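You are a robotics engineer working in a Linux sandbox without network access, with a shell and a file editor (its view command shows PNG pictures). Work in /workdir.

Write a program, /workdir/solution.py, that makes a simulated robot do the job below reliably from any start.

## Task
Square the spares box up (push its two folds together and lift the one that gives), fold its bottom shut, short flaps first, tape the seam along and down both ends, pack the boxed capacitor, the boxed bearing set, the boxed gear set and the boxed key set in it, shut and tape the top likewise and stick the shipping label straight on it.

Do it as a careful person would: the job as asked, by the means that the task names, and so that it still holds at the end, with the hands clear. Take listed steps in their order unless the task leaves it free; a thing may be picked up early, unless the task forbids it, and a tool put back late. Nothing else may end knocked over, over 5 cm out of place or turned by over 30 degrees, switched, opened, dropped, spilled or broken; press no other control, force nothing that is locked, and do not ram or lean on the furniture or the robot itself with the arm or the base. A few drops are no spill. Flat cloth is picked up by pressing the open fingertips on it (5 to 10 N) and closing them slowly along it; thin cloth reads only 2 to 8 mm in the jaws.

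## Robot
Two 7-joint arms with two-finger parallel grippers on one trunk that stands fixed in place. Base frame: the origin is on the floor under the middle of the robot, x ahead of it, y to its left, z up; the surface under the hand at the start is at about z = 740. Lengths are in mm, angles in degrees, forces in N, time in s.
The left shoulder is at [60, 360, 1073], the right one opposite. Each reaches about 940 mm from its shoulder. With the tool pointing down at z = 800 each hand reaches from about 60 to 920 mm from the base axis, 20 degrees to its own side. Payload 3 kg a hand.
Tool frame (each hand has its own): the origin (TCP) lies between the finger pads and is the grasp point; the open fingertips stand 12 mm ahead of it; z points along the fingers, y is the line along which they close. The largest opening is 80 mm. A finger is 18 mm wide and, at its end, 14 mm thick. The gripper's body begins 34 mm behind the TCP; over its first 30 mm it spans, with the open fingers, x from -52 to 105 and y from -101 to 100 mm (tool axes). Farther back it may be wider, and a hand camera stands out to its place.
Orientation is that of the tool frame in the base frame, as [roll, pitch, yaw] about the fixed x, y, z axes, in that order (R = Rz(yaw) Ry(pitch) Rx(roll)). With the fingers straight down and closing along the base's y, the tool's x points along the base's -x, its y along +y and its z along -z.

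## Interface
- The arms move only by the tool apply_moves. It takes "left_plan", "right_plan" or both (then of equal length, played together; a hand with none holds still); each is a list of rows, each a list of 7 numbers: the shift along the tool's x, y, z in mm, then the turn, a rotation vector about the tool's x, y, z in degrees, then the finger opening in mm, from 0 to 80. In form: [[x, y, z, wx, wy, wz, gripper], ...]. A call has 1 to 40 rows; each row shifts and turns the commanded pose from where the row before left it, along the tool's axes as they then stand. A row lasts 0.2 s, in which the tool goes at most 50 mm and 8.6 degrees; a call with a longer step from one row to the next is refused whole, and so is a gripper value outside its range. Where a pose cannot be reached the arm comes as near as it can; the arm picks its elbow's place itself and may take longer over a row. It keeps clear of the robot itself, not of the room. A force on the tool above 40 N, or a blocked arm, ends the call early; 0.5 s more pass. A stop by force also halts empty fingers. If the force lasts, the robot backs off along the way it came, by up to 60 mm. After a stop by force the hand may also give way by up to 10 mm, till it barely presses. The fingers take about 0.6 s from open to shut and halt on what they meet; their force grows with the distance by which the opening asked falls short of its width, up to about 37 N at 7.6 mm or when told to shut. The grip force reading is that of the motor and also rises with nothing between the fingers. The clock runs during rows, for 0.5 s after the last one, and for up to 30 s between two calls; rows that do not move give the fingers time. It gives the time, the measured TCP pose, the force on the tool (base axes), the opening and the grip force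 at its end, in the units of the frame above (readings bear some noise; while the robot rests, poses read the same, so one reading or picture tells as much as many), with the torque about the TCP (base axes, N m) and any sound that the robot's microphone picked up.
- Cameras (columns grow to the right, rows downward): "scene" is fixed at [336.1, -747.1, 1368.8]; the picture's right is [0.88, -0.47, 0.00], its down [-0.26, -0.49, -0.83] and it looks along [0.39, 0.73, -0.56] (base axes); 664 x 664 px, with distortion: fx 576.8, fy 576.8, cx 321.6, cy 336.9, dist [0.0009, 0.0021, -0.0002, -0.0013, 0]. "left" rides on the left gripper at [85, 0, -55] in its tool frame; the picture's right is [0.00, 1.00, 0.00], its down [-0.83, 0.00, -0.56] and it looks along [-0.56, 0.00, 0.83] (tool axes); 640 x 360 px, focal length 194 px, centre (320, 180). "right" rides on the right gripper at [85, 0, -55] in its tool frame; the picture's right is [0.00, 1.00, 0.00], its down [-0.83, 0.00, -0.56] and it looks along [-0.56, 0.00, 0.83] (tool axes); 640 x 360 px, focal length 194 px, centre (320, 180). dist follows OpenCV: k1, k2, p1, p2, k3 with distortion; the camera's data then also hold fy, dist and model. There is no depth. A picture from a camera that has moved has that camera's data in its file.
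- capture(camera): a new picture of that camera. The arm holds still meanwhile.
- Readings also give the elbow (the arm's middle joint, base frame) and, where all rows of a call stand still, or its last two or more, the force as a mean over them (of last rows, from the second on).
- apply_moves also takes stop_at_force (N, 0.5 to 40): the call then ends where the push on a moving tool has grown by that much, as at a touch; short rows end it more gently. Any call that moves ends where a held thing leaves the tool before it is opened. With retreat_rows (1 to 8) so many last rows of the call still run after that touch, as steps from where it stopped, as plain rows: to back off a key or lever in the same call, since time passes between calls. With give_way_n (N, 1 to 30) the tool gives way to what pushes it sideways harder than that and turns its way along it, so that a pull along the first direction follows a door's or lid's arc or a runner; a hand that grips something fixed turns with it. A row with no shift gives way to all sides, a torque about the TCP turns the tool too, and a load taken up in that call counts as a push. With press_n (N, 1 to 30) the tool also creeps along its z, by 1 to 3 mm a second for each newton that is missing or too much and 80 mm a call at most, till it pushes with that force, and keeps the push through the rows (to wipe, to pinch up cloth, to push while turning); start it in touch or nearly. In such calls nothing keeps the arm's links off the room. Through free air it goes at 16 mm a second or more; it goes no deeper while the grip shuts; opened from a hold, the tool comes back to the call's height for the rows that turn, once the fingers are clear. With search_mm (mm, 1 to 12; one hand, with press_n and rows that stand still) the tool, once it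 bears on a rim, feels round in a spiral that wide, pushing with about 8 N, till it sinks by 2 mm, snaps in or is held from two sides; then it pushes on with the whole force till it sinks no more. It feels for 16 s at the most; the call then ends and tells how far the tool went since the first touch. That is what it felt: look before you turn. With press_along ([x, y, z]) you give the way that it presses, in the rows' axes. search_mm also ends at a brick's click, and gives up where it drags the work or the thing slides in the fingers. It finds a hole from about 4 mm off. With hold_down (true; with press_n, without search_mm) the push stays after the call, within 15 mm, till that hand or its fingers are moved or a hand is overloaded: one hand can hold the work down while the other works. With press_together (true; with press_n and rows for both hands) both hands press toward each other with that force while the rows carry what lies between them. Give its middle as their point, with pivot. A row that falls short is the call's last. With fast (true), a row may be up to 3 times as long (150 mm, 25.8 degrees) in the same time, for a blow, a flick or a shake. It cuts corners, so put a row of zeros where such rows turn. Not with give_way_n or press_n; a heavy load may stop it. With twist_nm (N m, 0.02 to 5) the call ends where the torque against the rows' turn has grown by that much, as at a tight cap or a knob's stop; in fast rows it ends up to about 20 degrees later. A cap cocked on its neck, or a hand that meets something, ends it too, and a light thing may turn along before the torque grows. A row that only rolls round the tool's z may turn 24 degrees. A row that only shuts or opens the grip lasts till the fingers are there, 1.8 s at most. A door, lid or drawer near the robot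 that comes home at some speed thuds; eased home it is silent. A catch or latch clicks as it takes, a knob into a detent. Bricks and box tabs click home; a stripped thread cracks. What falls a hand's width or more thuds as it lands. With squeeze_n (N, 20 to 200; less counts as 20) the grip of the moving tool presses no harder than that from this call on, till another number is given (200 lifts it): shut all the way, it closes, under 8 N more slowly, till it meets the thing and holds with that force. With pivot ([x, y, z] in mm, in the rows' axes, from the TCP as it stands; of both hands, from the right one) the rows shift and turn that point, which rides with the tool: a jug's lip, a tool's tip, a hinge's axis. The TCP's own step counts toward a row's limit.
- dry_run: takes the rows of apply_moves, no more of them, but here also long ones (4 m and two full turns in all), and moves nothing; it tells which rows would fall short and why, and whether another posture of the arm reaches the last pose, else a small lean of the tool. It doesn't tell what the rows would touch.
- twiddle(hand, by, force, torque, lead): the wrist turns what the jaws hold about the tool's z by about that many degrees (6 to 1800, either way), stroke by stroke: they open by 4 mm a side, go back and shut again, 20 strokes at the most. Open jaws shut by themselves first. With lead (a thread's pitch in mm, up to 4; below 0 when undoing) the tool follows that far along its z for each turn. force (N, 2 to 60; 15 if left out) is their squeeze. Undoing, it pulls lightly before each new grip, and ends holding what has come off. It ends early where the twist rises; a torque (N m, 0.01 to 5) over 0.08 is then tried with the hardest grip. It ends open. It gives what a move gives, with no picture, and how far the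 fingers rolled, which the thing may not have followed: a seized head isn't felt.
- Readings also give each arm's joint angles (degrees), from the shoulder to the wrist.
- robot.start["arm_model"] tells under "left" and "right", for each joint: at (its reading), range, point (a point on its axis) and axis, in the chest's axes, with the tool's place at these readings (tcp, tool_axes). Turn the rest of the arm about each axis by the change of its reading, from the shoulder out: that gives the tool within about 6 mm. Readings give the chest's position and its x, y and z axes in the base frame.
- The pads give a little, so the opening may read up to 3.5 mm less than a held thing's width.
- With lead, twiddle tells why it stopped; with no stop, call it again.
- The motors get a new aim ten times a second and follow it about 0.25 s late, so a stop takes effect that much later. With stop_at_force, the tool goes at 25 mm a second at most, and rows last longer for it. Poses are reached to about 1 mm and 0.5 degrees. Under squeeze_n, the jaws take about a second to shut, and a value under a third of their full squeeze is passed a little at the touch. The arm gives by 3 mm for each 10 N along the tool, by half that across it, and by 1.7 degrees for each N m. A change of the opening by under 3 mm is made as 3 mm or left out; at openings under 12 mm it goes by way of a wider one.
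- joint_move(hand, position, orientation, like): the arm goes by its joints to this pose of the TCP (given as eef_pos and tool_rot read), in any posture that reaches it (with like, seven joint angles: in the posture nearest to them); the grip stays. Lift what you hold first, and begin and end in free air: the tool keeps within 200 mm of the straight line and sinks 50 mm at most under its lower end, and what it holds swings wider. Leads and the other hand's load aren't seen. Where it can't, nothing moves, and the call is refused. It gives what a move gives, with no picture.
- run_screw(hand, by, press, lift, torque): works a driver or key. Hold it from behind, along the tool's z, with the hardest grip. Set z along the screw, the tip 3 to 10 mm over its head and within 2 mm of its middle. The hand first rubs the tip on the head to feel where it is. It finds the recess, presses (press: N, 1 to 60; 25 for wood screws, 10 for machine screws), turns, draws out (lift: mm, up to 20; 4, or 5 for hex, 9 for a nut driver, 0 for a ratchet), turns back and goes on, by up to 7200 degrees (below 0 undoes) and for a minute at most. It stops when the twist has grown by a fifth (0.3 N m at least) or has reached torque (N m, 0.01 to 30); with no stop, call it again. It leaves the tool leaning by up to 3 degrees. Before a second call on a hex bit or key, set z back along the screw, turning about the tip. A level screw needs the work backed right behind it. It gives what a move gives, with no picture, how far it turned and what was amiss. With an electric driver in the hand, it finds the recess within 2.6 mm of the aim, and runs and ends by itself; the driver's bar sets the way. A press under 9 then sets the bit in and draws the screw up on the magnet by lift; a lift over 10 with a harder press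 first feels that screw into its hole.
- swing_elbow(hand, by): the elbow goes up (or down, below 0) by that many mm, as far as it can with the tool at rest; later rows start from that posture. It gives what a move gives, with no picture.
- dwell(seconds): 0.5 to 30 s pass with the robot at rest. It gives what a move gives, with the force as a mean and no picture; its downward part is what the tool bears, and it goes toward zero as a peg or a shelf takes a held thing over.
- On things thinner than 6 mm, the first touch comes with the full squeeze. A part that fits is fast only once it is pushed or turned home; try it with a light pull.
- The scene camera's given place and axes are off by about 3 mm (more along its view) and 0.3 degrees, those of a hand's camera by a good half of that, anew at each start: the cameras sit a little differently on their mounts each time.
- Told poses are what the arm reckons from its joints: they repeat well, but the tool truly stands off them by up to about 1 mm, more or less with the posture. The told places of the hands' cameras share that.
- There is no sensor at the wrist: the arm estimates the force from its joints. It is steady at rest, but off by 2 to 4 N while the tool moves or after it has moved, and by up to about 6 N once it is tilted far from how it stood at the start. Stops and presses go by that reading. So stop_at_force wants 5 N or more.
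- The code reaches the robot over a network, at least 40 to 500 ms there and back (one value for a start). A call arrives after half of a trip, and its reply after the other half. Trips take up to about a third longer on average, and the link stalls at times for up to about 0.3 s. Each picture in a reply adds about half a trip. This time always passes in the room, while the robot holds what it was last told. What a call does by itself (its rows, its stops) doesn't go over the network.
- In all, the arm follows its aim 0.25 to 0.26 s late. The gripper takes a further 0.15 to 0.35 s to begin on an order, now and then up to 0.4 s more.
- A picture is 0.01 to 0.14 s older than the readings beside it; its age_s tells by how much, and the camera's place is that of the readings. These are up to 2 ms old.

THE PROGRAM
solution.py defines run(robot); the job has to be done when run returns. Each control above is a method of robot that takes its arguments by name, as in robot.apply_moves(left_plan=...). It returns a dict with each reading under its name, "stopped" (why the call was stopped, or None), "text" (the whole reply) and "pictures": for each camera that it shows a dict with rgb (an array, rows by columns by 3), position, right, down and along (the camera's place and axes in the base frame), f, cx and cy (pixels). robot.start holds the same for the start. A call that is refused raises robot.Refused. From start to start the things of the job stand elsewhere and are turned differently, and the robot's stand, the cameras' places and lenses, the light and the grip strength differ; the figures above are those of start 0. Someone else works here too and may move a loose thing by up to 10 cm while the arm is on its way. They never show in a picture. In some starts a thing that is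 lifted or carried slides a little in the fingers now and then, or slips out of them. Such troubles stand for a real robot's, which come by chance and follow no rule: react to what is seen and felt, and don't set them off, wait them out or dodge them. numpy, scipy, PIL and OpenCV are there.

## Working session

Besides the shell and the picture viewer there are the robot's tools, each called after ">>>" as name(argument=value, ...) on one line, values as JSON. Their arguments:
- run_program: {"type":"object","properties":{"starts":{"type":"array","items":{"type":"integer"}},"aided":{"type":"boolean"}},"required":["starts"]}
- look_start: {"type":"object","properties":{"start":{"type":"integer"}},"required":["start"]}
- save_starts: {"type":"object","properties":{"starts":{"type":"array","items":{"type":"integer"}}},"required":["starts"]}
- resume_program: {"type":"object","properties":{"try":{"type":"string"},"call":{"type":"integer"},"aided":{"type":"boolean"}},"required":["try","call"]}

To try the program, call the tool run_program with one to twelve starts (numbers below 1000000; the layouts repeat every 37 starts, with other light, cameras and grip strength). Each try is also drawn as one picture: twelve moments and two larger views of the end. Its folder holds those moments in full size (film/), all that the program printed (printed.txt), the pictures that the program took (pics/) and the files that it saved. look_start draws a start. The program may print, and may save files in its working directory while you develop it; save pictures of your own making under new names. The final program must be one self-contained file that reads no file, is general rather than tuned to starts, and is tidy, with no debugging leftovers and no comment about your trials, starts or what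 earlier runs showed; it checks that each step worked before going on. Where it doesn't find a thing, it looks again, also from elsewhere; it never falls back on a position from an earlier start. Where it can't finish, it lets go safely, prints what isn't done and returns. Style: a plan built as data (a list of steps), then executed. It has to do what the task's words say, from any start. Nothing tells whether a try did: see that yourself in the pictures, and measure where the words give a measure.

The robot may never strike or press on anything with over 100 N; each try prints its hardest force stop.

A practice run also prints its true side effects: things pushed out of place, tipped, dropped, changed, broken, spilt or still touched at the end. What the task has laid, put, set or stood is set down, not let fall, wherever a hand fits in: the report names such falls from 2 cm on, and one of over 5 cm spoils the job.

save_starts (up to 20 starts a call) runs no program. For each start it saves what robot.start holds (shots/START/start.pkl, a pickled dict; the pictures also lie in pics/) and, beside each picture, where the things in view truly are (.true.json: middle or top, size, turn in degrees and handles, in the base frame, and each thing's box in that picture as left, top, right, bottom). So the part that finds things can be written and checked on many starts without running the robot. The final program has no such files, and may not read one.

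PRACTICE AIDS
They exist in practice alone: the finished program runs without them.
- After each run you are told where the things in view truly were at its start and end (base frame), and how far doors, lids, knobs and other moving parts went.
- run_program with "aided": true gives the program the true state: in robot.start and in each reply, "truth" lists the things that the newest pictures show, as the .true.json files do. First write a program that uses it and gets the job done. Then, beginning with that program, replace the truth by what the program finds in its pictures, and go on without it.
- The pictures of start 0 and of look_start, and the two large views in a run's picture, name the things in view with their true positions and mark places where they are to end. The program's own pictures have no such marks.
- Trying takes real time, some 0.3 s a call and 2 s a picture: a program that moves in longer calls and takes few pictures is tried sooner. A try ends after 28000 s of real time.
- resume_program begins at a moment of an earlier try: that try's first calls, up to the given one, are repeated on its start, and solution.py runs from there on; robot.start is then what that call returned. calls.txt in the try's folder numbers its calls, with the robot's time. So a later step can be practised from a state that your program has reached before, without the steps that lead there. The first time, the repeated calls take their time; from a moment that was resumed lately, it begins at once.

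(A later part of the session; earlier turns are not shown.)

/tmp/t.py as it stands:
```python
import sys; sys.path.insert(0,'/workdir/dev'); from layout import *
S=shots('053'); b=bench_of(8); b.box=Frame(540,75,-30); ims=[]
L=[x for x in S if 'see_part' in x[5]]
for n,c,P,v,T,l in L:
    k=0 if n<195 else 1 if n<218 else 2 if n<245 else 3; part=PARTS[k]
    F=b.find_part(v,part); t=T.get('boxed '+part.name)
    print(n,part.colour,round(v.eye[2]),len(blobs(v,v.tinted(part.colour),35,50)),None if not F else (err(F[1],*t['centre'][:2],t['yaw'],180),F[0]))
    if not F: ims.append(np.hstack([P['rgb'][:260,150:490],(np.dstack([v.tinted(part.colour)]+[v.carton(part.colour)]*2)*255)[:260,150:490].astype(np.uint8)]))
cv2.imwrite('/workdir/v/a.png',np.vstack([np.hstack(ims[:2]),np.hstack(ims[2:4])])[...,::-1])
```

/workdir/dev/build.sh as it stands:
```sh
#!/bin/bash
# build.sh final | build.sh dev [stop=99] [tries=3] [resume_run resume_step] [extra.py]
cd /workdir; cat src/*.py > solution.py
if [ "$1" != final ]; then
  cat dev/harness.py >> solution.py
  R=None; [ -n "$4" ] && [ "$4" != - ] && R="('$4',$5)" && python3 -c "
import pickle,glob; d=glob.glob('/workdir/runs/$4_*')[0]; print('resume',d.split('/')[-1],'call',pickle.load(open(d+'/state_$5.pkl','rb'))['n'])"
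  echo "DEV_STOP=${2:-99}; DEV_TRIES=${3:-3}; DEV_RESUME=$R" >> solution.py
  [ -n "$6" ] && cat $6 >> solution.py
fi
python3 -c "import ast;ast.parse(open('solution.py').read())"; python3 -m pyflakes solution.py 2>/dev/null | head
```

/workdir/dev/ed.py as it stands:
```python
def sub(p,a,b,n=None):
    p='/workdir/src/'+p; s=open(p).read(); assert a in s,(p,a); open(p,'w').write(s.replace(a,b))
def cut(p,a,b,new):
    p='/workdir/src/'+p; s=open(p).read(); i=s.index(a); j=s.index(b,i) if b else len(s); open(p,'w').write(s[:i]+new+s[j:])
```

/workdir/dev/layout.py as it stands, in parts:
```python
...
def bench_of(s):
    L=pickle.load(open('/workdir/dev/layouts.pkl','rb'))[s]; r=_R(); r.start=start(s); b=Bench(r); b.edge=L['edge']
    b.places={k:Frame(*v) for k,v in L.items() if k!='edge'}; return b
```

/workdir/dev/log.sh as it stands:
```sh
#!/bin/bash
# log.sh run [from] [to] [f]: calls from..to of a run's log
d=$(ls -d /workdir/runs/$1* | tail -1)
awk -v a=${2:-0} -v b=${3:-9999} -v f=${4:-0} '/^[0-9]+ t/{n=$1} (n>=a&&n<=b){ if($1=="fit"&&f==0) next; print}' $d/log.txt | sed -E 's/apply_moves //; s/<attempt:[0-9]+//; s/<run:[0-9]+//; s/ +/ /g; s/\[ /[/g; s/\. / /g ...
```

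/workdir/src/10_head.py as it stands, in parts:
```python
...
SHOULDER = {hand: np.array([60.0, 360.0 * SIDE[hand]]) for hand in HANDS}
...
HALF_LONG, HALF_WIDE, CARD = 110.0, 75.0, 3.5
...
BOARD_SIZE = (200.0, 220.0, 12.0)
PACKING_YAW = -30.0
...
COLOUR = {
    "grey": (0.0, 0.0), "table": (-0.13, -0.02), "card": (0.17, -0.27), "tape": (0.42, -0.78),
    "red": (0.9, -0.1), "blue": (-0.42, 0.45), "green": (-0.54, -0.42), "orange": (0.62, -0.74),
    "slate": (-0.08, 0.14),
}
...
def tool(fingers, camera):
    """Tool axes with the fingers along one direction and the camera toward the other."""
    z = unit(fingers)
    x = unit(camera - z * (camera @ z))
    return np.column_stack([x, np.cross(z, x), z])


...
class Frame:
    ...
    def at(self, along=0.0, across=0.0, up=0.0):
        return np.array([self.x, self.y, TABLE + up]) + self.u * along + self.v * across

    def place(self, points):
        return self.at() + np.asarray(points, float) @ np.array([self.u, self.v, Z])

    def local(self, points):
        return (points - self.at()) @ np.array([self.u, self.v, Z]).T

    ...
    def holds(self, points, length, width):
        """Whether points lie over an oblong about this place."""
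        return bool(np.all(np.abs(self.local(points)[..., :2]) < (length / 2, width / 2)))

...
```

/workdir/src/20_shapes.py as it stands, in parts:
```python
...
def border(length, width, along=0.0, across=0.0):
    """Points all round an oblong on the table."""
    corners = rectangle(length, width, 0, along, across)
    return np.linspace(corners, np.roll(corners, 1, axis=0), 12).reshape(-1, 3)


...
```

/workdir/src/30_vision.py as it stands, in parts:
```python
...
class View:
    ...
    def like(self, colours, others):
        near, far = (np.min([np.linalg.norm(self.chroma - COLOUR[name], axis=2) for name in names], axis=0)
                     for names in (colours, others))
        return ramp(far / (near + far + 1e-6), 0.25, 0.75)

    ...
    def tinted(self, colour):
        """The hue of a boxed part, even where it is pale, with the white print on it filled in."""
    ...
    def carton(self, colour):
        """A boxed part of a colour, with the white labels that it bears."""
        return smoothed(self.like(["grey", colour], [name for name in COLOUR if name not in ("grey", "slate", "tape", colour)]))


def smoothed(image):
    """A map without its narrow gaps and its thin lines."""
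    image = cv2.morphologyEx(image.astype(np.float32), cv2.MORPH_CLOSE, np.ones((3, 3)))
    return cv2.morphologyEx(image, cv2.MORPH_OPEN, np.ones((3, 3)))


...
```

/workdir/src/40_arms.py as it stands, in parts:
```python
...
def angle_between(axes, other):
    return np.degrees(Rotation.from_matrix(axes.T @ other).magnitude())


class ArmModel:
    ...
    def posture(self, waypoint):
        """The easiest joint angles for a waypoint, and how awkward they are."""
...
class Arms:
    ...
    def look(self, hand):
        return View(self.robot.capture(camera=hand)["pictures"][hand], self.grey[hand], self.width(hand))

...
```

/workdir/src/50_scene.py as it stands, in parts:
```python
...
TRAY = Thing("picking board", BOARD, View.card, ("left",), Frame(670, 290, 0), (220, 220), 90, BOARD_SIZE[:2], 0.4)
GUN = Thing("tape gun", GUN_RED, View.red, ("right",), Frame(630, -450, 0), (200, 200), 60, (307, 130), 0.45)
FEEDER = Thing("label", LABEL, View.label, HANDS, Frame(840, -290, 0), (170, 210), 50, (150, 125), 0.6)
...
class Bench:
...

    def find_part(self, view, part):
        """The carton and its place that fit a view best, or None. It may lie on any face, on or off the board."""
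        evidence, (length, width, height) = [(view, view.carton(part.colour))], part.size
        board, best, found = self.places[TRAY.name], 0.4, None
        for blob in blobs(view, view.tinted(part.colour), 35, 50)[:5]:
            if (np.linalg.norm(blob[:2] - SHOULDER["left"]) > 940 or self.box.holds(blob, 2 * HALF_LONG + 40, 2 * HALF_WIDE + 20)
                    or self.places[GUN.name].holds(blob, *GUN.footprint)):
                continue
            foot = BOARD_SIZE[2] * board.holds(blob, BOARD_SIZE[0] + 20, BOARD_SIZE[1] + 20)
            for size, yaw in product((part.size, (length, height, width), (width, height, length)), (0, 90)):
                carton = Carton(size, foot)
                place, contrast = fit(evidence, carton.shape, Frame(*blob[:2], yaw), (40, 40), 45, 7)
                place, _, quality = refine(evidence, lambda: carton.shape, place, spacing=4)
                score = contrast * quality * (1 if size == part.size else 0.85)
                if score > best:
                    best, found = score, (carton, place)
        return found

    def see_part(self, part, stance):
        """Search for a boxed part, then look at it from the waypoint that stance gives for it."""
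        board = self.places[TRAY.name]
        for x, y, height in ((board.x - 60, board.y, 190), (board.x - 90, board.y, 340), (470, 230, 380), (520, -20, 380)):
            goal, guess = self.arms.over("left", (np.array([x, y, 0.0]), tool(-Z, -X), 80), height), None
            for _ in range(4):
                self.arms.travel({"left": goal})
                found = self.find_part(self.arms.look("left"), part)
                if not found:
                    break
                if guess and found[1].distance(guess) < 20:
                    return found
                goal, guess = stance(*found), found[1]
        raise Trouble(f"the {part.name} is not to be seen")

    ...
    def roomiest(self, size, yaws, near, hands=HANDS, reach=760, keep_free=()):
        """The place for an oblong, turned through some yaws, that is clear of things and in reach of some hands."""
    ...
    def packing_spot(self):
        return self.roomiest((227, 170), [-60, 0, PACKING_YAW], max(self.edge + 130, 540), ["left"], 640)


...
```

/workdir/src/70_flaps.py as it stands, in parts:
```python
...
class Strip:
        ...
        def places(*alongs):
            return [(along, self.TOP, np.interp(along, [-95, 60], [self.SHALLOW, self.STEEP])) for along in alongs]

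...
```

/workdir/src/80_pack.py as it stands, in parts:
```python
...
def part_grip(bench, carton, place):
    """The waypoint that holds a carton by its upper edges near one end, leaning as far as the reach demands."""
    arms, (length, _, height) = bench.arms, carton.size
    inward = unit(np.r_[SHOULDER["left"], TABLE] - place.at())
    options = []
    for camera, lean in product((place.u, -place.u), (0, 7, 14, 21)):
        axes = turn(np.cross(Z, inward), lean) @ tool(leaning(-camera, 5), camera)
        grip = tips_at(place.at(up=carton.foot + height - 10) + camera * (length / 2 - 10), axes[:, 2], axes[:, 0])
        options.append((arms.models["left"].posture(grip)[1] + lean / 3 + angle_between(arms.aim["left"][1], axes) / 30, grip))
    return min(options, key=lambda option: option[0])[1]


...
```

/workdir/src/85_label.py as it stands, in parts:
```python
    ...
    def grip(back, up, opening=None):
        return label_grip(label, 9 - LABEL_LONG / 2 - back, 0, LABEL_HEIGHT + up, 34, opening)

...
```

View /workdir/v/a.png

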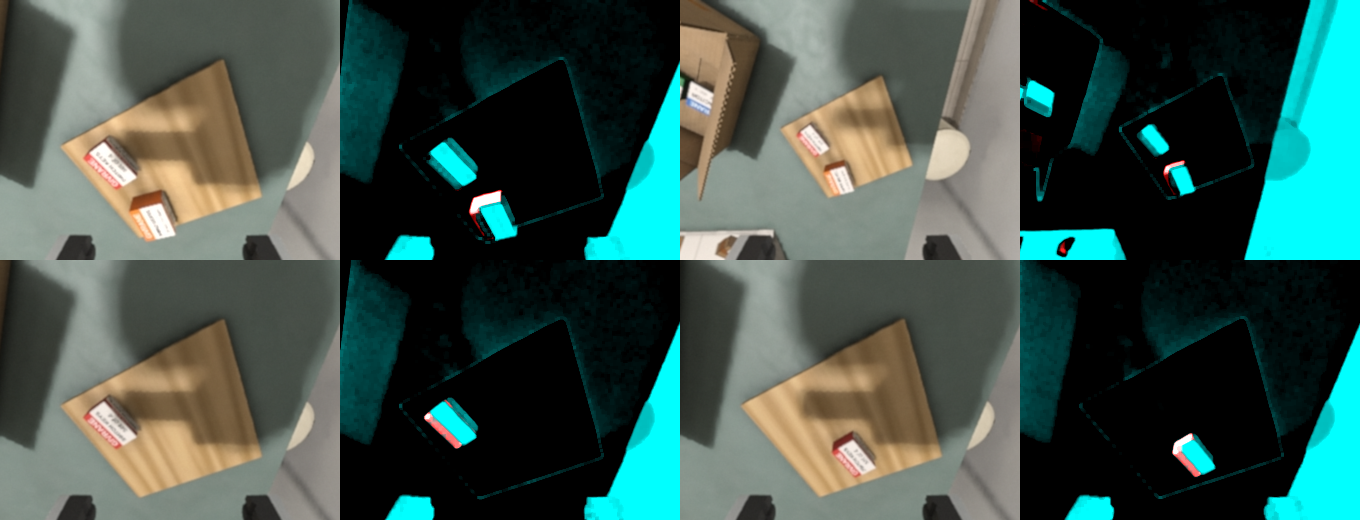

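```bash
cd /workdir && cat > /tmp/e.py <<'EOF'
from ed import *
sub('30_vision.py','''        return smoothed(self.like(["grey", colour], [name for name in COLOUR if name not in ("grey", "slate", "tape", colour)]))
''','''        others = [name for name in COLOUR if name not in ("grey", "slate", "tape", colour)]
        return smoothed(np.maximum(self.like(["grey", colour], others), self.tinted(colour)))
''')
sub('50_scene.py','def find_part(self, view, part):','def find_part(self, view, part, least):')
sub('50_scene.py','board, best, found = self.places[TRAY.name], 0.4, None','board, best, found = self.places[TRAY.name], least, None')
sub('50_scene.py','self.find_part(self.arms.look("left"), part)','self.find_part(self.arms.look("left"), part, 0.36 if guess else 0.15)')
sub('50_scene.py','''        return self.roomiest((227, 170), [-60, 0, PACKING_YAW], max(self.edge + 130, 540), ["left"], 640)''','''        gripping = self.places[TRAY.name].place(border(BOARD_SIZE[0] + 120, BOARD_SIZE[1] + 120))
        return self.roomiest((227, 170), [PACKING_YAW], max(self.edge + 130, 540), ["left"], 680, [gripping])''')
sub('80_pack.py','''        options.append((arms.models["left"].posture(grip)[1] + lean / 3 + angle_between(arms.aim["left"][1], axes) / 30, grip))
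''','''        cramped = bench.box.holds(grip[0] + 105 * camera, 2 * HALF_LONG + 60, 2 * HALF_WIDE + 130)
        effort = arms.models["left"].posture(grip)[1] + lean / 3 + angle_between(arms.aim["left"][1], axes) / 30
        options.append((effort + 30 * cramped, grip))
''')
EOF
PYTHONPATH=dev python3 /tmp/e.py; sed -i 's/b.find_part(v,part)/b.find_part(v,part,.36)/; /imwrite/d' /tmp/t.py; python3 /tmp/t.py | cut -c1-100
cat > /tmp/l.py <<'EOF'
import sys; sys.path.insert(0,'/workdir/dev'); from layout import *
o=[]
for s in range(37):
    b=bench_of(s); g=b.packing_spot()
    def room(th,size=(227,170)):
        p=g.local(b.places[th.name].place(border(*th.footprint)))[:,:2]; return round((np.abs(p)-np.array(size)/2).max(axis=1).min())
    c=max(b.arms.models['left'].posture((g.at(0,0,z),tool(-Z,k*g.v),None))[1] for z in (50,225) for k in (1,-1))
    o.append(f"{s}:({g.x-b.edge:.0f},{g.y:.0f}) b{room(TRAY)} g{room(GUN)} f{room(FEEDER)} r{np.linalg.norm(g.at()[:2]-SHOULDER['left']):.0f} c{c:.1f}")
print(' | '.join(o))
EOF
python3 /tmp/l.py
```

```text
175 blue 984 1 (array([-2.1, -0.8,  1. ]), Carton(size=(62, 42, 30), foot=12.0))
177 blue 964 1 (array([-1. , -1.1, -0. ]), Carton(size=(62, 42, 30), foot=12.0))
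198 green 984 1 (array([-0.8,  0.1,  1.1]), Carton(size=(52, 40, 28), foot=12.0))
200 green 964 1 (array([-0.3, -0.2, -0.1]), Carton(size=(52, 40, 28), foot=12.0))
221 orange 984 2 (array([-0.9, -0.1,  2.3]), Carton(size=(66, 48, 34), foot=12.0))
223 orange 1134 5 (array([ 0. , -1.4,  0.5]), Carton(size=(66, 48, 34), foot=12.0))
225 orange 1174 2 (array([-1.2,  1.9,  4. ]), Carton(size=(66, 48, 34), foot=12.0))
227 orange 969 2 (array([-2.2, -0.5,  2.9]), Carton(size=(66, 48, 34), foot=12.0))
248 red 984 1 (array([ 0.3, -1.4, -0.5]), Carton(size=(58, 36, 26), foot=12.0))
250 red 1134 1 (array([-1.9, -0.8,  0.9]), Carton(size=(58, 26, 36), foot=12.0))
252 red 972 1 (array([ 0.2, -0.6, -0.4]), Carton(size=(58, 36, 26), foot=12.0))
264 red 984 1 (array([ 0.2, -1.5, -4.3]), Carton(size=(58, 36, 26), foot=12.0))
266 red 1134 1 (array([ 0.8, -1.1, -3.5]), Carton(size=(58, 36, 26), foot=12.0))
268 red 961 1 (array([-0.5, -0.6,  0.2]), Carton(size=(58, 36, 26), foot=12.0))
0:(155,-30) b113 g236 f175 r618 c1.7 | 1:(130,10) b134 g121 f139 r656 c1.5 | 2:(90,-120) b119 g144 f193 r704 c2.4 | 3:(155,0) b117 g229 f200 r600 c1.6 | 4:(155,30) b123 g227 f195 r582 c1.4 | 5:(155,30) b130 g219 f72 r582 c1.4 | 6:(110,-60) b135 g151 f169 r680 c1.9 | 7:(130,70) b120 g227 f185 r626 c1.2 | 8:(155,10) b129 g207 f135 r594 c1.5 | 9:(155,-40) b115 g179 f187 r625 c1.8 | 10:(130,50) b112 g189 f224 r636 c1.2 | 11:(110,-50) b129 g125 f189 r674 c1.8 | 12:(130,110) b110 g279 f274 r609 c1.0 | 13:(205,-100) b110 g147 f94 r665 c2.3 | 14:(100,-60) b107 g180 f219 r672 c1.9 | 15:(155,60) b132 g186 f111 r566 c1.2 | 16:(130,20) b92 g250 f219 r609 c1.4 | 17:(90,-70) b129 g131 f183 r710 c2.0 | 18:(115,-180) b128 g101 f134 r697 c3.0 | 19:(130,80) b115 g246 f200 r577 c1.1 | 20:(130,-20) b135 g204 f199 r632 c1.6 | 21:(115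,-150) b126 g98 f172 r674 c2.8 | 22:(100,-120) b133 g166 f200 r675 c2.4 | 23:(185,-140) b112 g173 f139 r679 c2.6 | 24:(130,30) b128 g145 f141 r603 c1.4 | 25:(130,-20) b109 g237 f188 r632 c1.6 | 26:(155,-40) b135 g181 f154 r625 c1.8 | 27:(130,-60) b133 g174 f179 r657 c1.9 | 28:(130,-20) b132 g183 f149 r673 c1.6 | 29:(130,-30) b134 g137 f135 r678 c1.7 | 30:(130,0) b101 g207 f164 r662 c1.5 | 31:(90,-140) b132 g158 f198 r754 c2.7 | 32:(130,-70) b130 g188 f148 r663 c2.0 | 33:(90,-160) b111 g136 f181 r732 c2.8 | 34:(155,-100) b130 g179 f173 r665 c2.3 | 35:(120,-40) b106 g186 f197 r676 c1.8 | 36:(155,-10) b112 g245 f246 r606 c1.6
```

```bash
cd /workdir && dev/build.sh dev 99 1 053 17
```

```text
resume 053_start8 call 297
```

>>> resume_program(try="053_start8", call=297, aided=true)

```text
start 8: the program ran to its end; ended at 1048 s after 113 calls; force stops 0; side effects: none; picture: runs/054_start8/film.png
truly, at the start (base frame, mm): spares box middle [531.0, 21.0, 742.0], turned 9.0 degrees; boxed capacitor middle [698.0, 417.0, 767.0], turned -157.0 degrees; spares box inside top [538.0, -24.0, 818.0], turned 9.0 degrees; boxed bearing set middle [604.0, 377.0, 766.0], turned -152.0 degrees; boxed gear set middle [742.0, 321.0, 769.0], turned -162.0 degrees; boxed key set middle [652.0, 273.0, 765.0], turned -145.0 degrees; shipping label middle [790.0, -232.0, 815.0], turned -105.0 degrees; spares box front bottom flap middle [545.0, -67.0, 742.0], turned to 0.0 degrees (shut 90.0, open 0.0); spares box left bottom flap middle [509.0, -69.0, 748.0], turned to 0.0 degrees (shut 90.0, open 0.0); spares box back bottom flap middle [693.0, -45.0, 751.0], turned to 0.0 degrees (shut 90.0, open 0.0); spares box right bottom flap middle [727.0,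 -36.0, 744.0], turned to -0.0 degrees (shut 90.0, open 0.0); spares box left wall middle [497.0, 15.0, 748.0], turned to 2.0 degrees (shut 90.0, open 0.0); label feeder middle [815.0, -239.0, 777.0], turned -105.0 degrees; spares box back wall middle [680.0, 43.0, 751.0], turned to 178.0 degrees (shut 90.0, open 0.0); picking board middle [677.0, 346.0, 746.0], turned -154.0 degrees; spares box left top flap middle [484.0, 99.0, 748.0], turned to 0.0 degrees (shut 90.0, open 0.0)
truly, at the end (base frame, mm): spares box middle [551.0, -12.0, 792.0], turned 180.0 degrees; boxed capacitor middle [686.0, 409.0, 767.0], turned -149.0 degrees; boxed bearing set middle [597.0, 34.0, 761.0], turned 91.0 degrees; boxed gear set middle [524.0, 107.0, 763.0], turned -90.0 degrees; boxed key set middle [705.0, 352.0, 765.0], turned -145.0 degrees; shipping label middle [790.0, -232.0, 815.0], turned -105.0 degrees; spares box left top flap middle [623.0, 64.0, 840.0], turned to 88.3 degrees (shut 90.0, open 0.0); spares box right top flap middle [476.0, 66.0, 840.0], turned to 88.3 degrees (shut 90.0, open 0.0); spares box left wall middle [661.0, 65.0, 792.0], turned to 88.3 degrees (shut 90.0, open 0.0); spares box right wall middle [438.0, 66.0, 792.0], turned to 88.3 degrees (shut 90.0, open 0.0); spares box front top flap middle [551.0, 19.0, 866.0], turned to 52.6 degrees (shut 90.0, open 0.0); spares box back top flap middle [547.0, 111.0, 866.0], turned to 52.9 degrees (shut 90.0, open 0.0); spares box left bottom flap middle [623.0, 64.0, 745.0], turned to 89.7 degrees (shut 90.0, open 0.0); spares box right bottom flap middle [476.0, 66.0, 745.0], turned to 89.7 degrees (shut 90.0, open 0.0); spares box back wall middle [548.0, 142.0, 792.0], turned to 91.7 degrees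 (shut 90.0, open 0.0); spares box front bottom flap middle [551.0, 26.0, 742.0], turned to 90.0 degrees (shut 90.0, open 0.0)
truly, parts that move: spares box front bottom flap turns from 90 (shut) to 0 (open) degrees: 0 at the start, 0 to 90.2 on the way, 90 at the end; spares box left bottom flap turns from 90 (shut) to 0 (open) degrees: 0 at the start, 0 to 89.9 on the way, 89.7 at the end; spares box back bottom flap turns from 90 (shut) to 0 (open) degrees: 0 at the start, 0 to 90.2 on the way, 90 at the end; spares box right bottom flap turns from 90 (shut) to 0 (open) degrees: -0 at the start, -0 to 89.9 on the way, 89.7 at the end; spares box left wall turns from 90 (shut) to 0 (open) degrees: 2 at the start, 2 to 88.4 on the way, 88.3 at the end; spares box back wall turns from 90 (shut) to 0 (open) degrees: 178 at the start, 91.6 to 178 on the way, 91.7 at the end; spares box left top flap turns from 90 (shut) to 0 (open) degrees: 0 at the start, 0 to 114.5 on the way, 88.3 at the end; spares box front top flap turns from 90 (shut) to 0 (open) degrees: 0.5 at the start, -61.2 to 90.3 on the way, 52.6 at the end
17@297 fold the short t786 e[-0.1 2.1 0.8] [ 91 65 -11 -8]/88.4 [68 69 -11 -11]
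18@305 turn the box l t811 e[-1.1 2.8 -0.5] [91 65 -8 -7]/88.4 [68 69 -10 -10]
19@315 fold the first t837 e[-0.9 3.1 0.5] [91 79 42 -8]/88.4 [88 85 44 -10]
20@325 fold the secon t863 e[-0.1 2.  0.1] [92 81 59 50]/88.4 [88 88 53 48]
21@334 tape the top t1048 e[-0.1 2.9 0. ] [92 80 56 55]/88.3 [88 88 53 53]
FAILED
```

```bash
cd /workdir && dev/log.sh 054 334 410 | sed -E 's/<tape_seam:[0-9]+//; s/roll:[0-9]+<//; s/:[0-9]+//g' | cut -c1-150
```

```text
334 t862.7 capture look<views_of<see_box right
== 21 tape the top
335 t869.0 travel<see<take_gun | l [527.1 190.3 1110.7] F[-0.5 -0.9 -0.7] w79.9 | r [601.5 -478.8 897.9] F[0.8 -0.2 -2.5] w79.9
336 t869.0 capture look<see<take_gun right
337 t871.5 take_gun | l [527.6 190.2 1110.5] F[-0.6 -0.8 -1.9] w79.9 | r [578.6 -474 823.4] F[1.6 -0.7 -2.3] w55.9
338 t874.7 take_gun | l [527.6 190.1 1110.4] F[-0.6 -0.8 -1.9] w79.9 | r [578.8 -474.3 768.1] F[1.4 0.1 -1.7] w55.9
339 t876.8 grip<take_gun | l [527.6 190.1 1110.4] F[-0.5 -0.8 -1.9] w79.9 | r [578.8 -474.1 768.3] F[1.7 0.1 -1.2] w21.8
340 t879.8 take_gun | l [527.9 190 1110.3] F[0.1 -0.7 -2.3] w79.9 | r [578.2 -473.7 918.2] F[0.7 0.4 -6.3] w21.8
341 t884.2 joint_move swing<travel<shut_flaps | l [449.7 127.7 1060.4] F[-0.8 0.2 0.8] w79.9 | r [578.7 -474.1 917.9] F[1.1 -0.5 -5.9] w21.8
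342 t886.4 travel<shut_flaps | l [489.8 57.4 966.7] F[-1.8 0.3 -1.5] w59.9 | r [578.2 -474.2 918.5] F[1.5 -0.2 -6.5] w21.8
343 t888.7 shut_flaps | l [489.6 57.9 873.5] F[-0.6 -0.6 6.9] w59.6 | r [578.4 -474.2 918.6] F[1.1 0 -6.1] w21.8
344 t890.9 shut_flaps | l [490 58.2 858.7] F[-4.1 -1.3 10.5] w58.1 | r [578.4 -474.2 918.6] F[0.8 0 -6.4] w21.8
345 t899.1 far_end | l [490 58.3 858.3] F[-3.9 -1.1 9.8] w58.5 | r [763.6 72.9 982.6] F[4.1 -4.3 -6.9] w21.8
346 t901.4 hover<far_end | l [490 58.3 858.3] F[-4 -1 10.] w58.5 | r [751 72.3 962.7] F[3.8 -3.9 -6.5] w21.8
347 t903.4 lay<far_end | l [490 58.3 858.3] F[-4 -0.9 10 ] w58.5 | r [741 72.3 962.3] F[3.5 -3.1 -7.2] w21.8
348 t905.2 lay<far_end | l [490 58.3 858.3] F[-4 -1.3 10 ] w58.5 | r [737.6 71.3 962.8] F[6 -3.5 -6.1] w21.8
349 t906.9 lay<far_end | l [490 58.3 858.3] F[-4.1 -1 10.2] w58.5 | r [735.7 71.4 962.9] F[7.9 -3.6 -5.5] w21.8
350 t908.6 lay<far_end | l [490 58.3 858.3] F[-4.2 -1.1 10.1] w58.5 | r [734.8 71.2 962.6] F[8.1 -3.8 -5 ] w22.2
351 t910.6 lay<far_end | l [490 58.3 858.3] F[-4.3 -1.1 10.2] w58.5 | r [733.7 71.1 973.5] F[7.2 -4.3 -7.3] w22.2
352 t912.3 lay<far_end | l [490 58.3 858.3] F[-4.3 -1 10.1] w58.5 | r [731.3 71.4 974.7] F[8.2 -4.7 -6.8] w22.2
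353 t914.2 lay<far_end | l [489.9 58.3 858.3] F[-4.3 -1 10.1] w58.5 | r [730.6 71.2 986 ] F[7.5 -3.9 -6.5] w22.6
354 t916.0 lay<far_end | l [489.9 58.3 858.3] F[-4.4 -0.9 10.1] w58.5 | r [728.9 71 985.9] F[8.2 -4.4 -6.6] w22.6
355 t917.9 lay<far_end | l [489.9 58.3 858.3] F[-4.4 -1 10 ] w58.5 | r [727.7 70.9 997.7] F[7.8 -2.7 -8.2] w22.6
356 t919.7 lay<far_end | l [489.9 58.3 858.3] F[-4.2 -0.9 10.2] w58.5 | r [726.7 70.6 997.4] F[8.7 -3.1 -6.3] w22.9
357 t921.6 lay<far_end | l [489.9 58.3 858.3] F[-4.4 -1 10.2] w58.5 | r [726.2 71 1009.1] F[7.3 -3.4 -7.7] w22.9
358 t923.3 lay<far_end | l [489.9 58.3 858.3] F[-4.4 -0.9 10.2] w58.5 | r [725 70.8 1009.2] F[8.3 -3.3 -6.7] w22.9
359 t926.2 hover<far_end | l [489.9 58.3 858.3] F[-4.1 -0.9 9.9] w58.5 | r [709.1 69.9 1036.2] F[4.5 -2.5 -6.4] w21.8
360 t928.2 lay<seam | l [489.9 58.3 858.3] F[-4.2 -0.9 9.9] w58.5 | r [708.8 70.1 1029.5] F[3.1 -3.4 -6.1] w21.8
361 t929.9 lay<seam | l [489.9 58.3 858.3] F[-4.1 -0.8 10 ] w58.5 | r [708.8 70.2 1026.7] F[3.2 -3.7 -5.9] w21.8
362 t931.6 lay<seam | l [489.9 58.3 858.3] F[-4.1 -0.9 10 ] w58.5 | r [708.9 69.9 1023.9] F[2.6 -2.8 -6 ] w21.8
363 t933.3 lay<seam | l [489.9 58.3 858.3] F[-3.9 -0.9 9.8] w58.5 | r [709.2 70.9 1022.6] F[3.2 -2.7 -1.5] w21.8
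364 t935.0 lay<seam | l [489.7 58.1 858 ] F[-3.8 -1 9.5] w58.5 | r [709.4 70.3 1022.1] F[3.1 -3 0.8] w21.8
365 t937.4 lay<seam | l [489.7 58.1 858 ] F[-3.6 -1 9.4] w58.5 | r [686.3 69.2 1021.7] F[4.4 -4.5 0.9] w21.8
366 t939.9 lay<seam | l [489.7 58.1 858 ] F[-3.7 -1 9.4] w58.5 | r [661.4 67.5 1021.4] F[4.4 -4.8 2 ] w21.8
367 t945.2 seam | l [567.6 127.6 869.8] F[-2.4 4.3 -2.2] w69.9 | r [661.2 66.5 1019.8] F[3.5 -6.2 0.7] w23.3
368 t947.6 seam | l [568 126.7 859.5] F[-5.6 1.8 19.5] w69.9 | r [660.9 67.4 1019.8] F[3.3 -5.3 -2.1] w23.3
369 t949.9 lay<seam | l [568 126.7 859.5] F[-5.5 1.8 19.3] w69.9 | r [641.1 66.2 1027.2] F[5 -4.6 0.3] w23.3
370 t953.1 lay<seam | l [567.4 126.6 859.6] F[-8.1 2.3 20.4] w68.8 | r [601.9 62.7 1036.1] F[13.4 -2.1 5.3] w22.6
371 t956.2 lay<seam | l [568 126.6 859.7] F[-4.2 -0.2 18.3] w69.9 | r [555.5 61.3 1035.9] F[5.4 -3.2 1.7] w23.7
372 t959.4 lay<seam | l [568 126.6 859.7] F[-4.4 -0.3 18.2] w69.9 | r [511.6 59 1033.1] F[4.5 -4.2 1 ] w22.9
373 t962.5 lay<seam | l [568 126.6 859.7] F[-4.2 -0.4 18.2] w69.9 | r [468.6 56.6 1027.4] F[3.7 -4.1 -2.4] w22.6
374 t964.1 lay<seam | l [568.1 126.6 859.7] F[-4.1 -0.4 18.2] w69.9 | r [468.1 56.6 1027.2] F[3.7 -3.9 -0.4] w22.6
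375 t967.4 lay<seam | l [568.1 126.6 859.7] F[-4.2 -0.3 18.4] w69.9 | r [426.5 54 1017.1] F[5.5 -4.9 -2.4] w22.6
376 t969.1 lay<seam | l [568.1 126.6 859.7] F[-3.7 -0.3 18.2] w69.9 | r [426 54.4 1016.7] F[3.9 -4.8 2.4] w22.6
377 t972.2 lay<seam | l [568.1 126.6 859.7] F[-4.1 -0.3 18.3] w69.9 | r [386.3 51.5 1005.5] F[3.4 -4.4 -2.7] w22.2
378 t973.9 lay<seam | l [568.1 126.6 859.7] F[-3.8 -0.4 18.2] w69.9 | r [386.1 51.6 1004.4] F[3.4 -4.9 1.2] w22.2
379 t976.9 lay<seam | l [568.1 126.6 859.7] F[-3.8 -0.5 18.3] w69.9 | r [347.3 49.6 989.8] F[4.3 -4.3 -0.1] w22.2
380 t979.4 lay<seam | l [568.1 126.6 859.7] F[-3.8 -0.6 18.1] w69.9 | r [320 48.5 982.8] F[3.1 -3.4 -0.6] w22.2
381 t981.9 near_end | l [568.1 126.6 859.7] F[-3.9 -0.2 18.3] w69.9 | r [288.6 46.5 989.9] F[3.7 -4.1 -7.5] w21.8
382 t984.2 hover<near_end | l [568.2 126.6 859.7] F[-4 -0.4 18.4] w69.9 | r [289.3 46.2 964.1] F[2.7 -3.1 -5.4] w21.8
383 t986.2 lay<near_end | l [568.2 126.6 859.7] F[-3.8 -0.5 18.2] w69.9 | r [300.3 47.5 964.1] F[1.9 -3.5 -6.6] w21.8
384 t988.0 lay<near_end | l [568.2 126.6 859.7] F[-3.6 -0.5 18.1] w69.9 | r [304.2 47.9 963.8] F[-1 -3 -5.7] w22.2
 >> heard: rip
385 t989.8 lay<near_end | l [568.2 126.6 859.7] F[-3.5 -0.5 18.2] w69.9 | r [305.4 48.2 963.6] F[-1.3 -3.9 -5.8] w22.6
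386 t991.5 lay<near_end | l [568.2 126.6 859.7] F[-3.4 -0.5 18 ] w69.9 | r [306.8 47.9 964.3] F[-0.1 -4.4 -6 ] w22.6
387 t993.3 lay<near_end | l [568.3 126.6 859.7] F[-3.5 -0.5 18 ] w69.9 | r [308.7 48.7 963.6] F[-1.3 -3.9 -6.3] w22.9
 >> heard: rip
388 t995.0 lay<near_end | l [568.3 126.6 859.7] F[-3.4 -0.5 18 ] w69.9 | r [310.2 48.3 963.9] F[-1.7 -4.1 -6.2] w22.9
389 t997.2 lay<near_end | l [568.3 126.6 859.7] F[-3.3 -0.6 18.1] w69.9 | r [310.5 48.1 951.1] F[-0.6 -4.3 -4.4] w22.9
390 t999.0 lay<near_end | l [568.3 126.6 859.7] F[-3.1 -0.7 17.9] w69.9 | r [312.6 48.7 950.9] F[-1.1 -4 -6 ] w23.3
391 t1001.1 lay<near_end | l [568.4 126.7 859.7] F[-3.2 -0.7 18 ] w69.9 | r [314.3 48.4 938 ] F[-0.2 -3.6 -6.5] w23.7
 >> heard: rip
392 t1002.9 lay<near_end | l [568.4 126.7 859.7] F[-3.1 -0.6 18 ] w69.9 | r [316.2 48.6 938 ] F[-2.1 -3.4 -5.4] w24.1
 >> heard: snap, rip
393 t1005.0 lay<near_end | l [568.5 126.7 859.7] F[-2.6 -0.8 17.9] w69.9 | r [316.7 48.4 925.8] F[-1.6 -4.1 -5.2] w24.1
394 t1007.2 lay<near_end | l [568.8 126.7 859.6] F[-1.5 -2.3 17.7] w69.9 | r [316.8 48.7 912.8] F[-3.2 -4 -4.4] w24.1
395 t1009.1 cut | l [568.8 126.7 859.6] F[-1.9 -2.3 17.9] w69.9 | r [298.9 47.1 912.9] F[4.3 -3.6 -6.3] w24.1
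396 t1011.3 cut | l [568.9 126.7 859.7] F[-1.3 -2.3 17.1] w69.9 | r [301.8 47.1 1018.5] F[3.1 -2.6 -6.2] w24.1
397 t1012.9 withdraw | l [568.9 126.7 859.7] F[-2 -1.9 18.3] w69.9 | r [302.6 46.9 1088.4] F[3.9 -3.9 -7.3] w24.1
 >> heard: snap
398 t1015.4 withdraw | l [539.8 269 974.9] F[-1.8 -2.6 -0.1] w69.9 | r [303.3 46.8 1088.2] F[3.3 -4.3 -6.4] w24.1
399 t1018.9 withdraw | l [540.2 268.1 975.9] F[-3 -0.3 -2.3] w69.9 | r [627.9 -235.7 1059.4] F[3.2 -3.6 -6.4] w24.1
400 t1023.2 put_gun_back | l [540.5 268.2 975.7] F[-2.6 0.7 -1.2] w69.9 | r [578.2 -475.1 917.4] F[0.5 0 -7 ] w21.8
401 t1025.7 set_down<put_gun_back | l [540.3 268.3 975.8] F[-3 1 -1.3] w69.9 | r [577.7 -475.1 789.5] F[0.1 -0.2 -3.3] w21.8
402 t1028.6 set_down<put_gun_back | l [540.3 268.1 975.8] F[-2.9 0.2 -1.2] w69.9 | r [578.2 -475.9 770.6] F[0.1 -0.3 -4.1] w21.8 STOP stopped in row 9
 >> stopped in row 9 (right hand): the force on the tool changed by as much as was asked; the commanded pose now lies on the row's line, as far along 
403 t1030.6 grip<set_down<put_gun_back | l [540.3 268.2 975.7] F[-2.9 0.3 -1.3] w69.9 | r [577.7 -475.4 770.2] F[0.6 0.4 -3.3] w55.9
404 t1032.5 set_down<put_gun_back | l [540.2 268.2 975.8] F[-2.2 1 -1 ] w69.9 | r [577.7 -474.3 837.7] F[1 0.5 -1.7] w55.9
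405 t1037.3 travel<views_of<see_box | l [526.9 186.5 1110.5] F[-2.5 0 -2.3] w79.9 | r [526.5 -62.6 1109.1] F[1.4 -0.2 -2.6] w79.9
406 t1037.3 capture look<views_of<see_box left
407 t1037.3 capture look<views_of<see_box right
408 t1043.2 joint_move swing<travel<travel_both | l [358.4 152.7 1060.1] F[-0.1 2.2 0.1] w79.9 | r [526.2 -63.3 1109.1] F[-0.1 -0.6 -2.1] w79.9
409 t1047.5 travel<travel_both<is_taped | l [398 83.3 960.4] F[-3 0.5 -0.2] w79.9 | r [698.7 52.3 959.3] F[1.2 0.9 -3 ] w79.9
410 t1047.5 capture look<is_taped left
```

View /workdir/runs/054_start8/film.png

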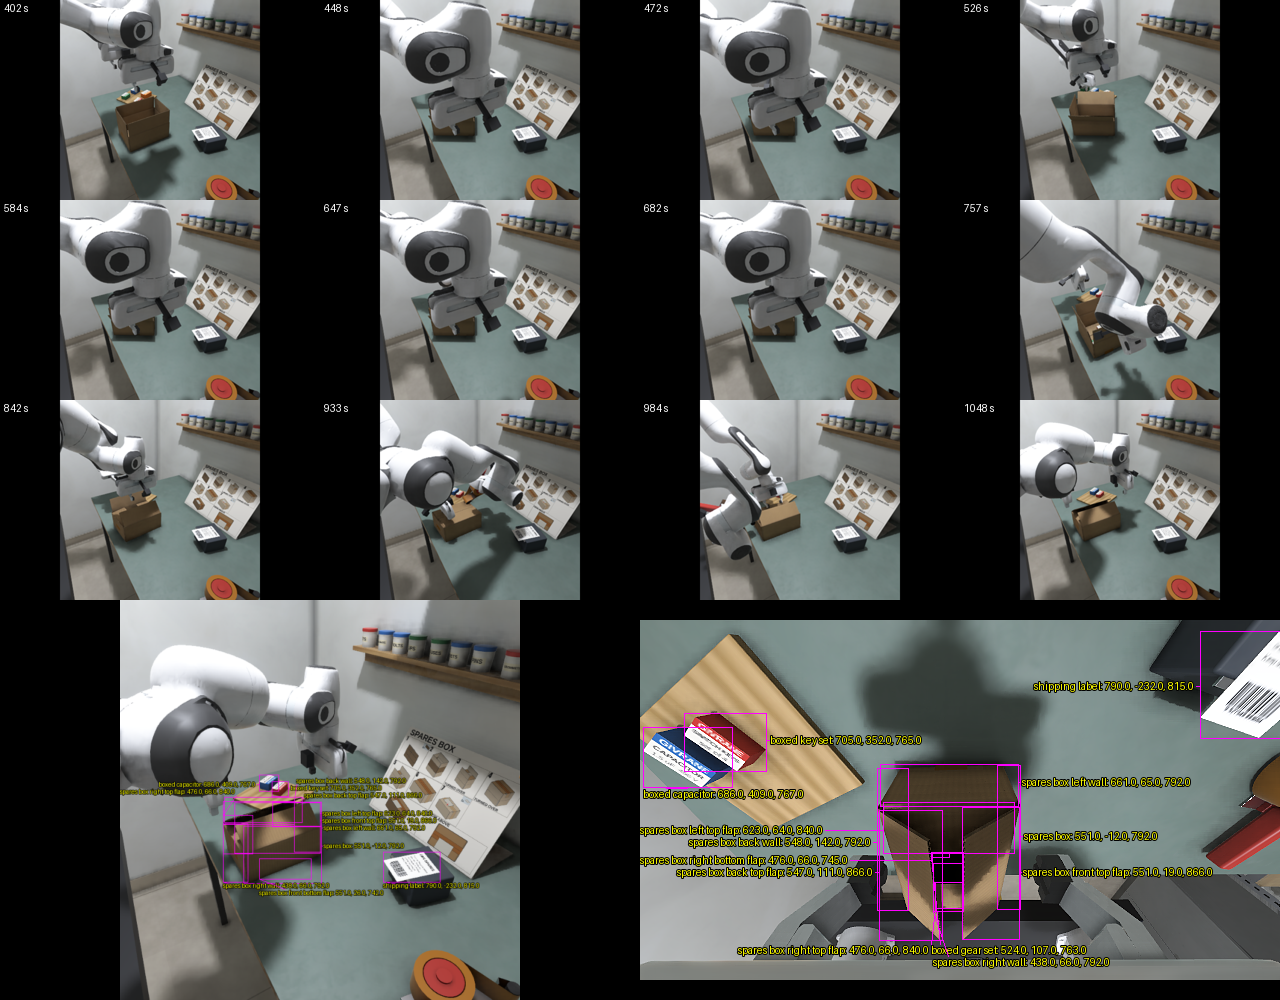

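```bash
cd /workdir && dev/log.sh 050 112 175 | sed -E 's/<tape_seam:[0-9]+//; s/roll:[0-9]+<//; s/:[0-9]+//g; s/\| l \[[^]]*\] F\[[^]]*\] w[0-9.]+//' | cut -c1-110 | awk '/>>/{printf " %s",$0; next}{printf "\n%s",$0}' | head -64; echo; sed -n '170,200p' runs/054_start8/calls.txt | cut -c1-150 | head -5; diff <(sed -n '/^class Strip/,/^def tape_seam/p' runs/050_start8/solution.py) <(sed -n '/^class Strip/,/^def tape_seam/p' solution.py)
```

```text
112 t275.6 joint_move swing<travel<shut_flaps  | r [577.7 -472.9 917.8] F[0.9 -0.6 -6.3] w21.8
113 t278.1 travel<shut_flaps  | r [577.5 -473.1 917.8] F[0.6 0.9 -6.6] w21.8
114 t280.5 shut_flaps  | r [577.4 -473.2 917.9] F[0.4 0.4 -6.4] w21.8
115 t282.6 shut_flaps  | r [577.4 -473.1 917.9] F[0.4 0.3 -6.4] w21.8
116 t290.9 far_end  | r [764.7 -26.6 1056 ] F[2.6 -4 -6 ] w21.8
117 t293.1 hover<far_end  | r [752.7 -26 1036.1] F[3.1 -3.7 -6.5] w21.8
118 t295.0 lay<far_end  | r [743 -26 1035.5] F[3.7 -2.8 -5.3] w21.8
119 t296.8 lay<far_end  | r [739.3 -25.6 1035.7] F[5.8 -3.9 -5.9] w21.8
120 t298.5 lay<far_end  | r [736.9 -26.1 1035.5] F[7.5 -3.7 -5.6] w22.2
121 t300.4 lay<far_end  | r [735.9 -26 1035.4] F[7.2 -3.7 -4.9] w22.2
122 t302.1 lay<far_end  | r [734.4 -26 1035.8] F[7.1 -4.2 -5.6] w22.2
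123 t303.8 lay<far_end  | r [733.2 -26.3 1034.8] F[7.7 -4.7 -6.4] w22.2
124 t305.8 lay<far_end  | r [732.7 -26 1046.9] F[7.1 -4.8 -6.7] w22.6  >> heard: rip
125 t307.6 lay<far_end  | r [730.8 -26 1047.3] F[8.2 -3.9 -5.7] w22.6
126 t309.5 lay<far_end  | r [729.8 -25.5 1058 ] F[6.6 -4 -7.3] w22.6  >> heard: rip
127 t311.3 lay<far_end  | r [728.5 -25.9 1058.5] F[8 -4.2 -7 ] w22.9
128 t313.3 lay<far_end  | r [727.2 -25.9 1069.4] F[7.1 -4.5 -5.8] w22.9
129 t315.1 lay<far_end  | r [726 -25.9 1069.8] F[8.5 -4.6 -5.8] w22.9
130 t317.0 lay<far_end  | r [726.1 -25.2 1081.2] F[7.1 -4.2 -7 ] w22.9  >> heard: rip
131 t318.8 lay<far_end  | r [724.6 -25.4 1081.3] F[8.3 -4.9 -6.1] w23.3
132 t321.7 hover<far_end  | r [710.4 -25.3 1108.7] F[3.2 -3 -6.1] w21.8
133 t323.6 lay<seam  | r [710.2 -25.3 1101.9] F[2.4 -3.6 -5.6] w21.8
134 t325.3 lay<seam  | r [710.2 -25.2 1100.3] F[4.1 -2.5 -1 ] w21.8  >> heard: rip
135 t327.1 lay<seam  | r [710.1 -25.1 1100.1] F[4.3 -2.5 1.2] w21.8
136 t329.4 lay<seam  | r [687.2 -24.3 1100 ] F[5.1 -2.7 3.2] w21.8  >> heard: rip
137 t331.9 lay<seam  | r [662 -23.1 1099.9] F[4.6 -3.1 0.8] w21.8  >> heard: rip
138 t337.4 seam  | r [662 -23.2 1099.7] F[3.8 -3.8 2.1] w21.8
139 t339.8 seam  | r [661.5 -22.9 1099.8] F[3.2 -3.4 1.9] w21.8
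140 t342.1 lay<seam  | r [642 -22.6 1105.5] F[2.9 -4.2 1.3] w22.2
141 t345.2 lay<seam  | r [599.9 -21.6 1110.6] F[4.3 -4.3 2.1] w22.2  >> heard: rip
142 t348.3 lay<seam  | r [556.4 -20.1 1111.8] F[4.8 -4.7 0.7] w21.8  >> heard: rip
143 t351.6 lay<seam  | r [513 -19.3 1109.7] F[4.5 -2.8 1.8] w21.8  >> heard: rip
144 t354.8 lay<seam  | r [468.9 -17.1 1103.7] F[3.3 -4 -0.1] w21.8  >> heard: rip
145 t358.0 lay<seam  | r [427.8 -16.1 1094.7] F[3.6 -4.6 1.3] w21.8  >> heard: rip
146 t361.2 lay<seam  | r [387.4 -14.9 1083.1] F[2.8 -3.5 -2.1] w21.8  >> heard: rip
147 t363.1 lay<seam  | r [387.3 -15.2 1082.6] F[2.7 -3.3 0.4] w21.8
148 t366.0 lay<seam  | r [348.3 -13.9 1067.9] F[3.3 -3.5 -0.8] w21.8  >> heard: rip
149 t367.7 lay<seam  | r [348.3 -13.9 1067.9] F[3.1 -3.4 -0.6] w21.8
150 t369.4 lay<seam  | r [348.9 -13.6 1067 ] F[2.7 -4.1 0.2] w21.8
151 t371.9 lay<seam  | r [321.9 -13.1 1059.9] F[4.3 -2.2 1.1] w21.8  >> heard: rip
152 t374.6 near_end  | r [290 -12.1 1066.7] F[3 -3.8 -5.8] w21.8
153 t377.0 hover<near_end  | r [290.3 -12.7 1041.3] F[3.7 -3.9 -4.8] w21.8
154 t378.9 lay<near_end  | r [302.5 -12.6 1041.6] F[2.2 -3.3 -6.5] w21.8
155 t380.7 lay<near_end  | r [305.6 -12.6 1040.9] F[-0.2 -3.2 -5.7] w22.2
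156 t382.5 lay<near_end  | r [306.6 -12.6 1041.1] F[-1 -2.6 -6.2] w22.2
157 t384.5 lay<near_end  | r [307.2 -13 1030.2] F[0.6 -2.9 -5.3] w22.2
158 t386.2 lay<near_end  | r [310 -12.3 1030.1] F[-0.4 -4 -4.9] w22.6  >> heard: rip
159 t388.0 lay<near_end  | r [310.9 -12.3 1030.5] F[-2 -3.9 -5.2] w22.6
160 t389.9 lay<near_end  | r [311.2 -12.7 1019.4] F[0.8 -3.5 -4.7] w22.6
161 t391.7 lay<near_end  | r [313.5 -13 1018.8] F[-1.1 -2.1 -6.1] w22.9  >> heard: rip
162 t393.8 lay<near_end  | r [313.9 -12.9 1007.1] F[-0.1 -3.2 -4.1] w22.9
163 t395.5 lay<near_end  | r [315.7 -13 1007.4] F[-1.2 -3.7 -5.8] w23.3
164 t397.5 lay<near_end  | r [316.4 -13.4 996.2] F[-0.3 -2.8 -5.1] w23.3
165 t399.2 lay<near_end  | r [318.2 -13.1 996 ] F[-0.1 -3.6 -5.7] w23.7
166 t401.0 lay<near_end  | r [319.5 -13.4 996.1] F[-0.8 -4 -5.8] w23.7
167 t402.7 cut  | r [330.5 -13.4 1004.3] F[0.2 -3.6 -6.7] w24.1
168 t404.5 cut  | r [336.9 -13.4 1010.6] F[-2.1 -3.7 -4.9] w24.1
169 t406.2 cut  | r [343.8 -13 1016.4] F[-7.5 -3.6 -1.5] w24.1
170 t408.0 cut  | r [351.4 -13.2 1022 ] F[-10.1 -3.7 0.7] w24.4
171 t409.6 cut  | r [358.8 -12.9 1027.3] F[-10.2 -2.9 3.5] w24.8
172 t411.4 cut  | r [368.2 -13 1032.6] F[-9.5 -4.5 5 ] w25.2
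173 t414.1 cut  | r [328.4 -13 1036.8] F[3.4 -3.4 -5.6] w25.2
174 t417.8 cut  | r [289.2 -11.8 1148.1] F[3.3 -3.3 -5.7] w25.2  >> heard: snap

170 434.7 s capture
171 435.3 s capture
172 441.4 s joint_move
173 443.2 s apply_moves
174 447.6 s apply_moves
31a32
>         felt = 0.0
33c34
<             for _ in range(9):
---
>             for _ in range(2 if felt > push / 2 else 7):
35,38c36,38
<                 missing = push - (self.arms.force("right") - self.unloaded) @ normal
<                 p,A=self.arms.pose("right"); print(np.array(place),'lead',self.lead[[0,2]],'F %.1f'%(push-missing),'T',self.arms.reply['right_wrist_torque'][1],'d %.1f'%((p+A@self.LEVER-self.box.at(place[0],0,self.mid+place[1])-self.lead)@normal),self.arms.width("right"),self.arms.reply.get('heard') or '')
<                 self.lead -= normal * np.clip(missing * give, -4, 4)
<                 if missing < push / 5:
---
>                 felt = (self.arms.force("right") - self.unloaded) @ normal
>                 self.lead -= normal * np.clip((push - felt) * give, -4, 4)
>                 if felt > 0.78 * push:
40c40
<             if missing > push / 2 or abs(self.lead @ normal) > 28:
---
>             if felt < 1.5 or abs(self.lead @ normal) > 28:
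57c57
<         self.lay([(self.END, up, self.STEEP) for up in steps(0, 46, 12)], self.box.u, 5.5, 1.0)
---
>         self.lay([(self.END, up, self.STEEP) for up in steps(0, 46, 12)], self.box.u, 5.3, 1.0)
75c75
<         self.lay([(-self.END, up, self.SHALLOW) for up in steps(45, 0, 12)], -self.box.u, 5.5, 1.0)
---
>         self.lay([(-self.END, up, self.SHALLOW) for up in steps(45, -6, 14)], -self.box.u, 5.3, 1.0)
78,83c78,79
<         """Tip the gun until its blade bites."""
<         for pitch in range(self.SHALLOW + 4, 58, 3):
<             self.roll((-self.END, 0, pitch), spin=2, rest=2)
<             print('cut',pitch,self.arms.force("right")-self.unloaded,self.arms.width("right"),self.arms.heard("snap"))
<             if self.arms.heard("snap"):
<                 break
---
>         """Draw the gun away and tip it, so that the tape parts on its blade."""
>         self.roll((-self.END - 20, -6, self.SHALLOW), step=5)
85,88c81,89
<         self.roll((-150, 5, pitch), step=5)
<         self.arms.move({"left": [self.beside(40), self.beside(120, 0, 200)],
<                         "right": [self.roller(-155, 70, pitch), self.roller(-140, 150, self.SHALLOW)]}, step=30)
<         self.arms.go("right", self.aside, spin=6, step=35)
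---
>         self.roll((-150, 20, 45), (-155, 70, 48), step=20)
> 
>     def withdraw(self):
>         arms = self.arms
>         position, axes, _ = arms.aim["right"]
>         low = self.mid + 140 - self.box.local(position + axes @ self.LEVER)[2]
>         arms.go("right", shifted(arms.aim["right"], max(0, low) * Z), step=25)
>         arms.go("left", shifted(arms.aim["left"], 45 * Z), self.beside(120, 0, 200), step=30)
>         arms.go("right", self.aside, spin=6, step=35)
```

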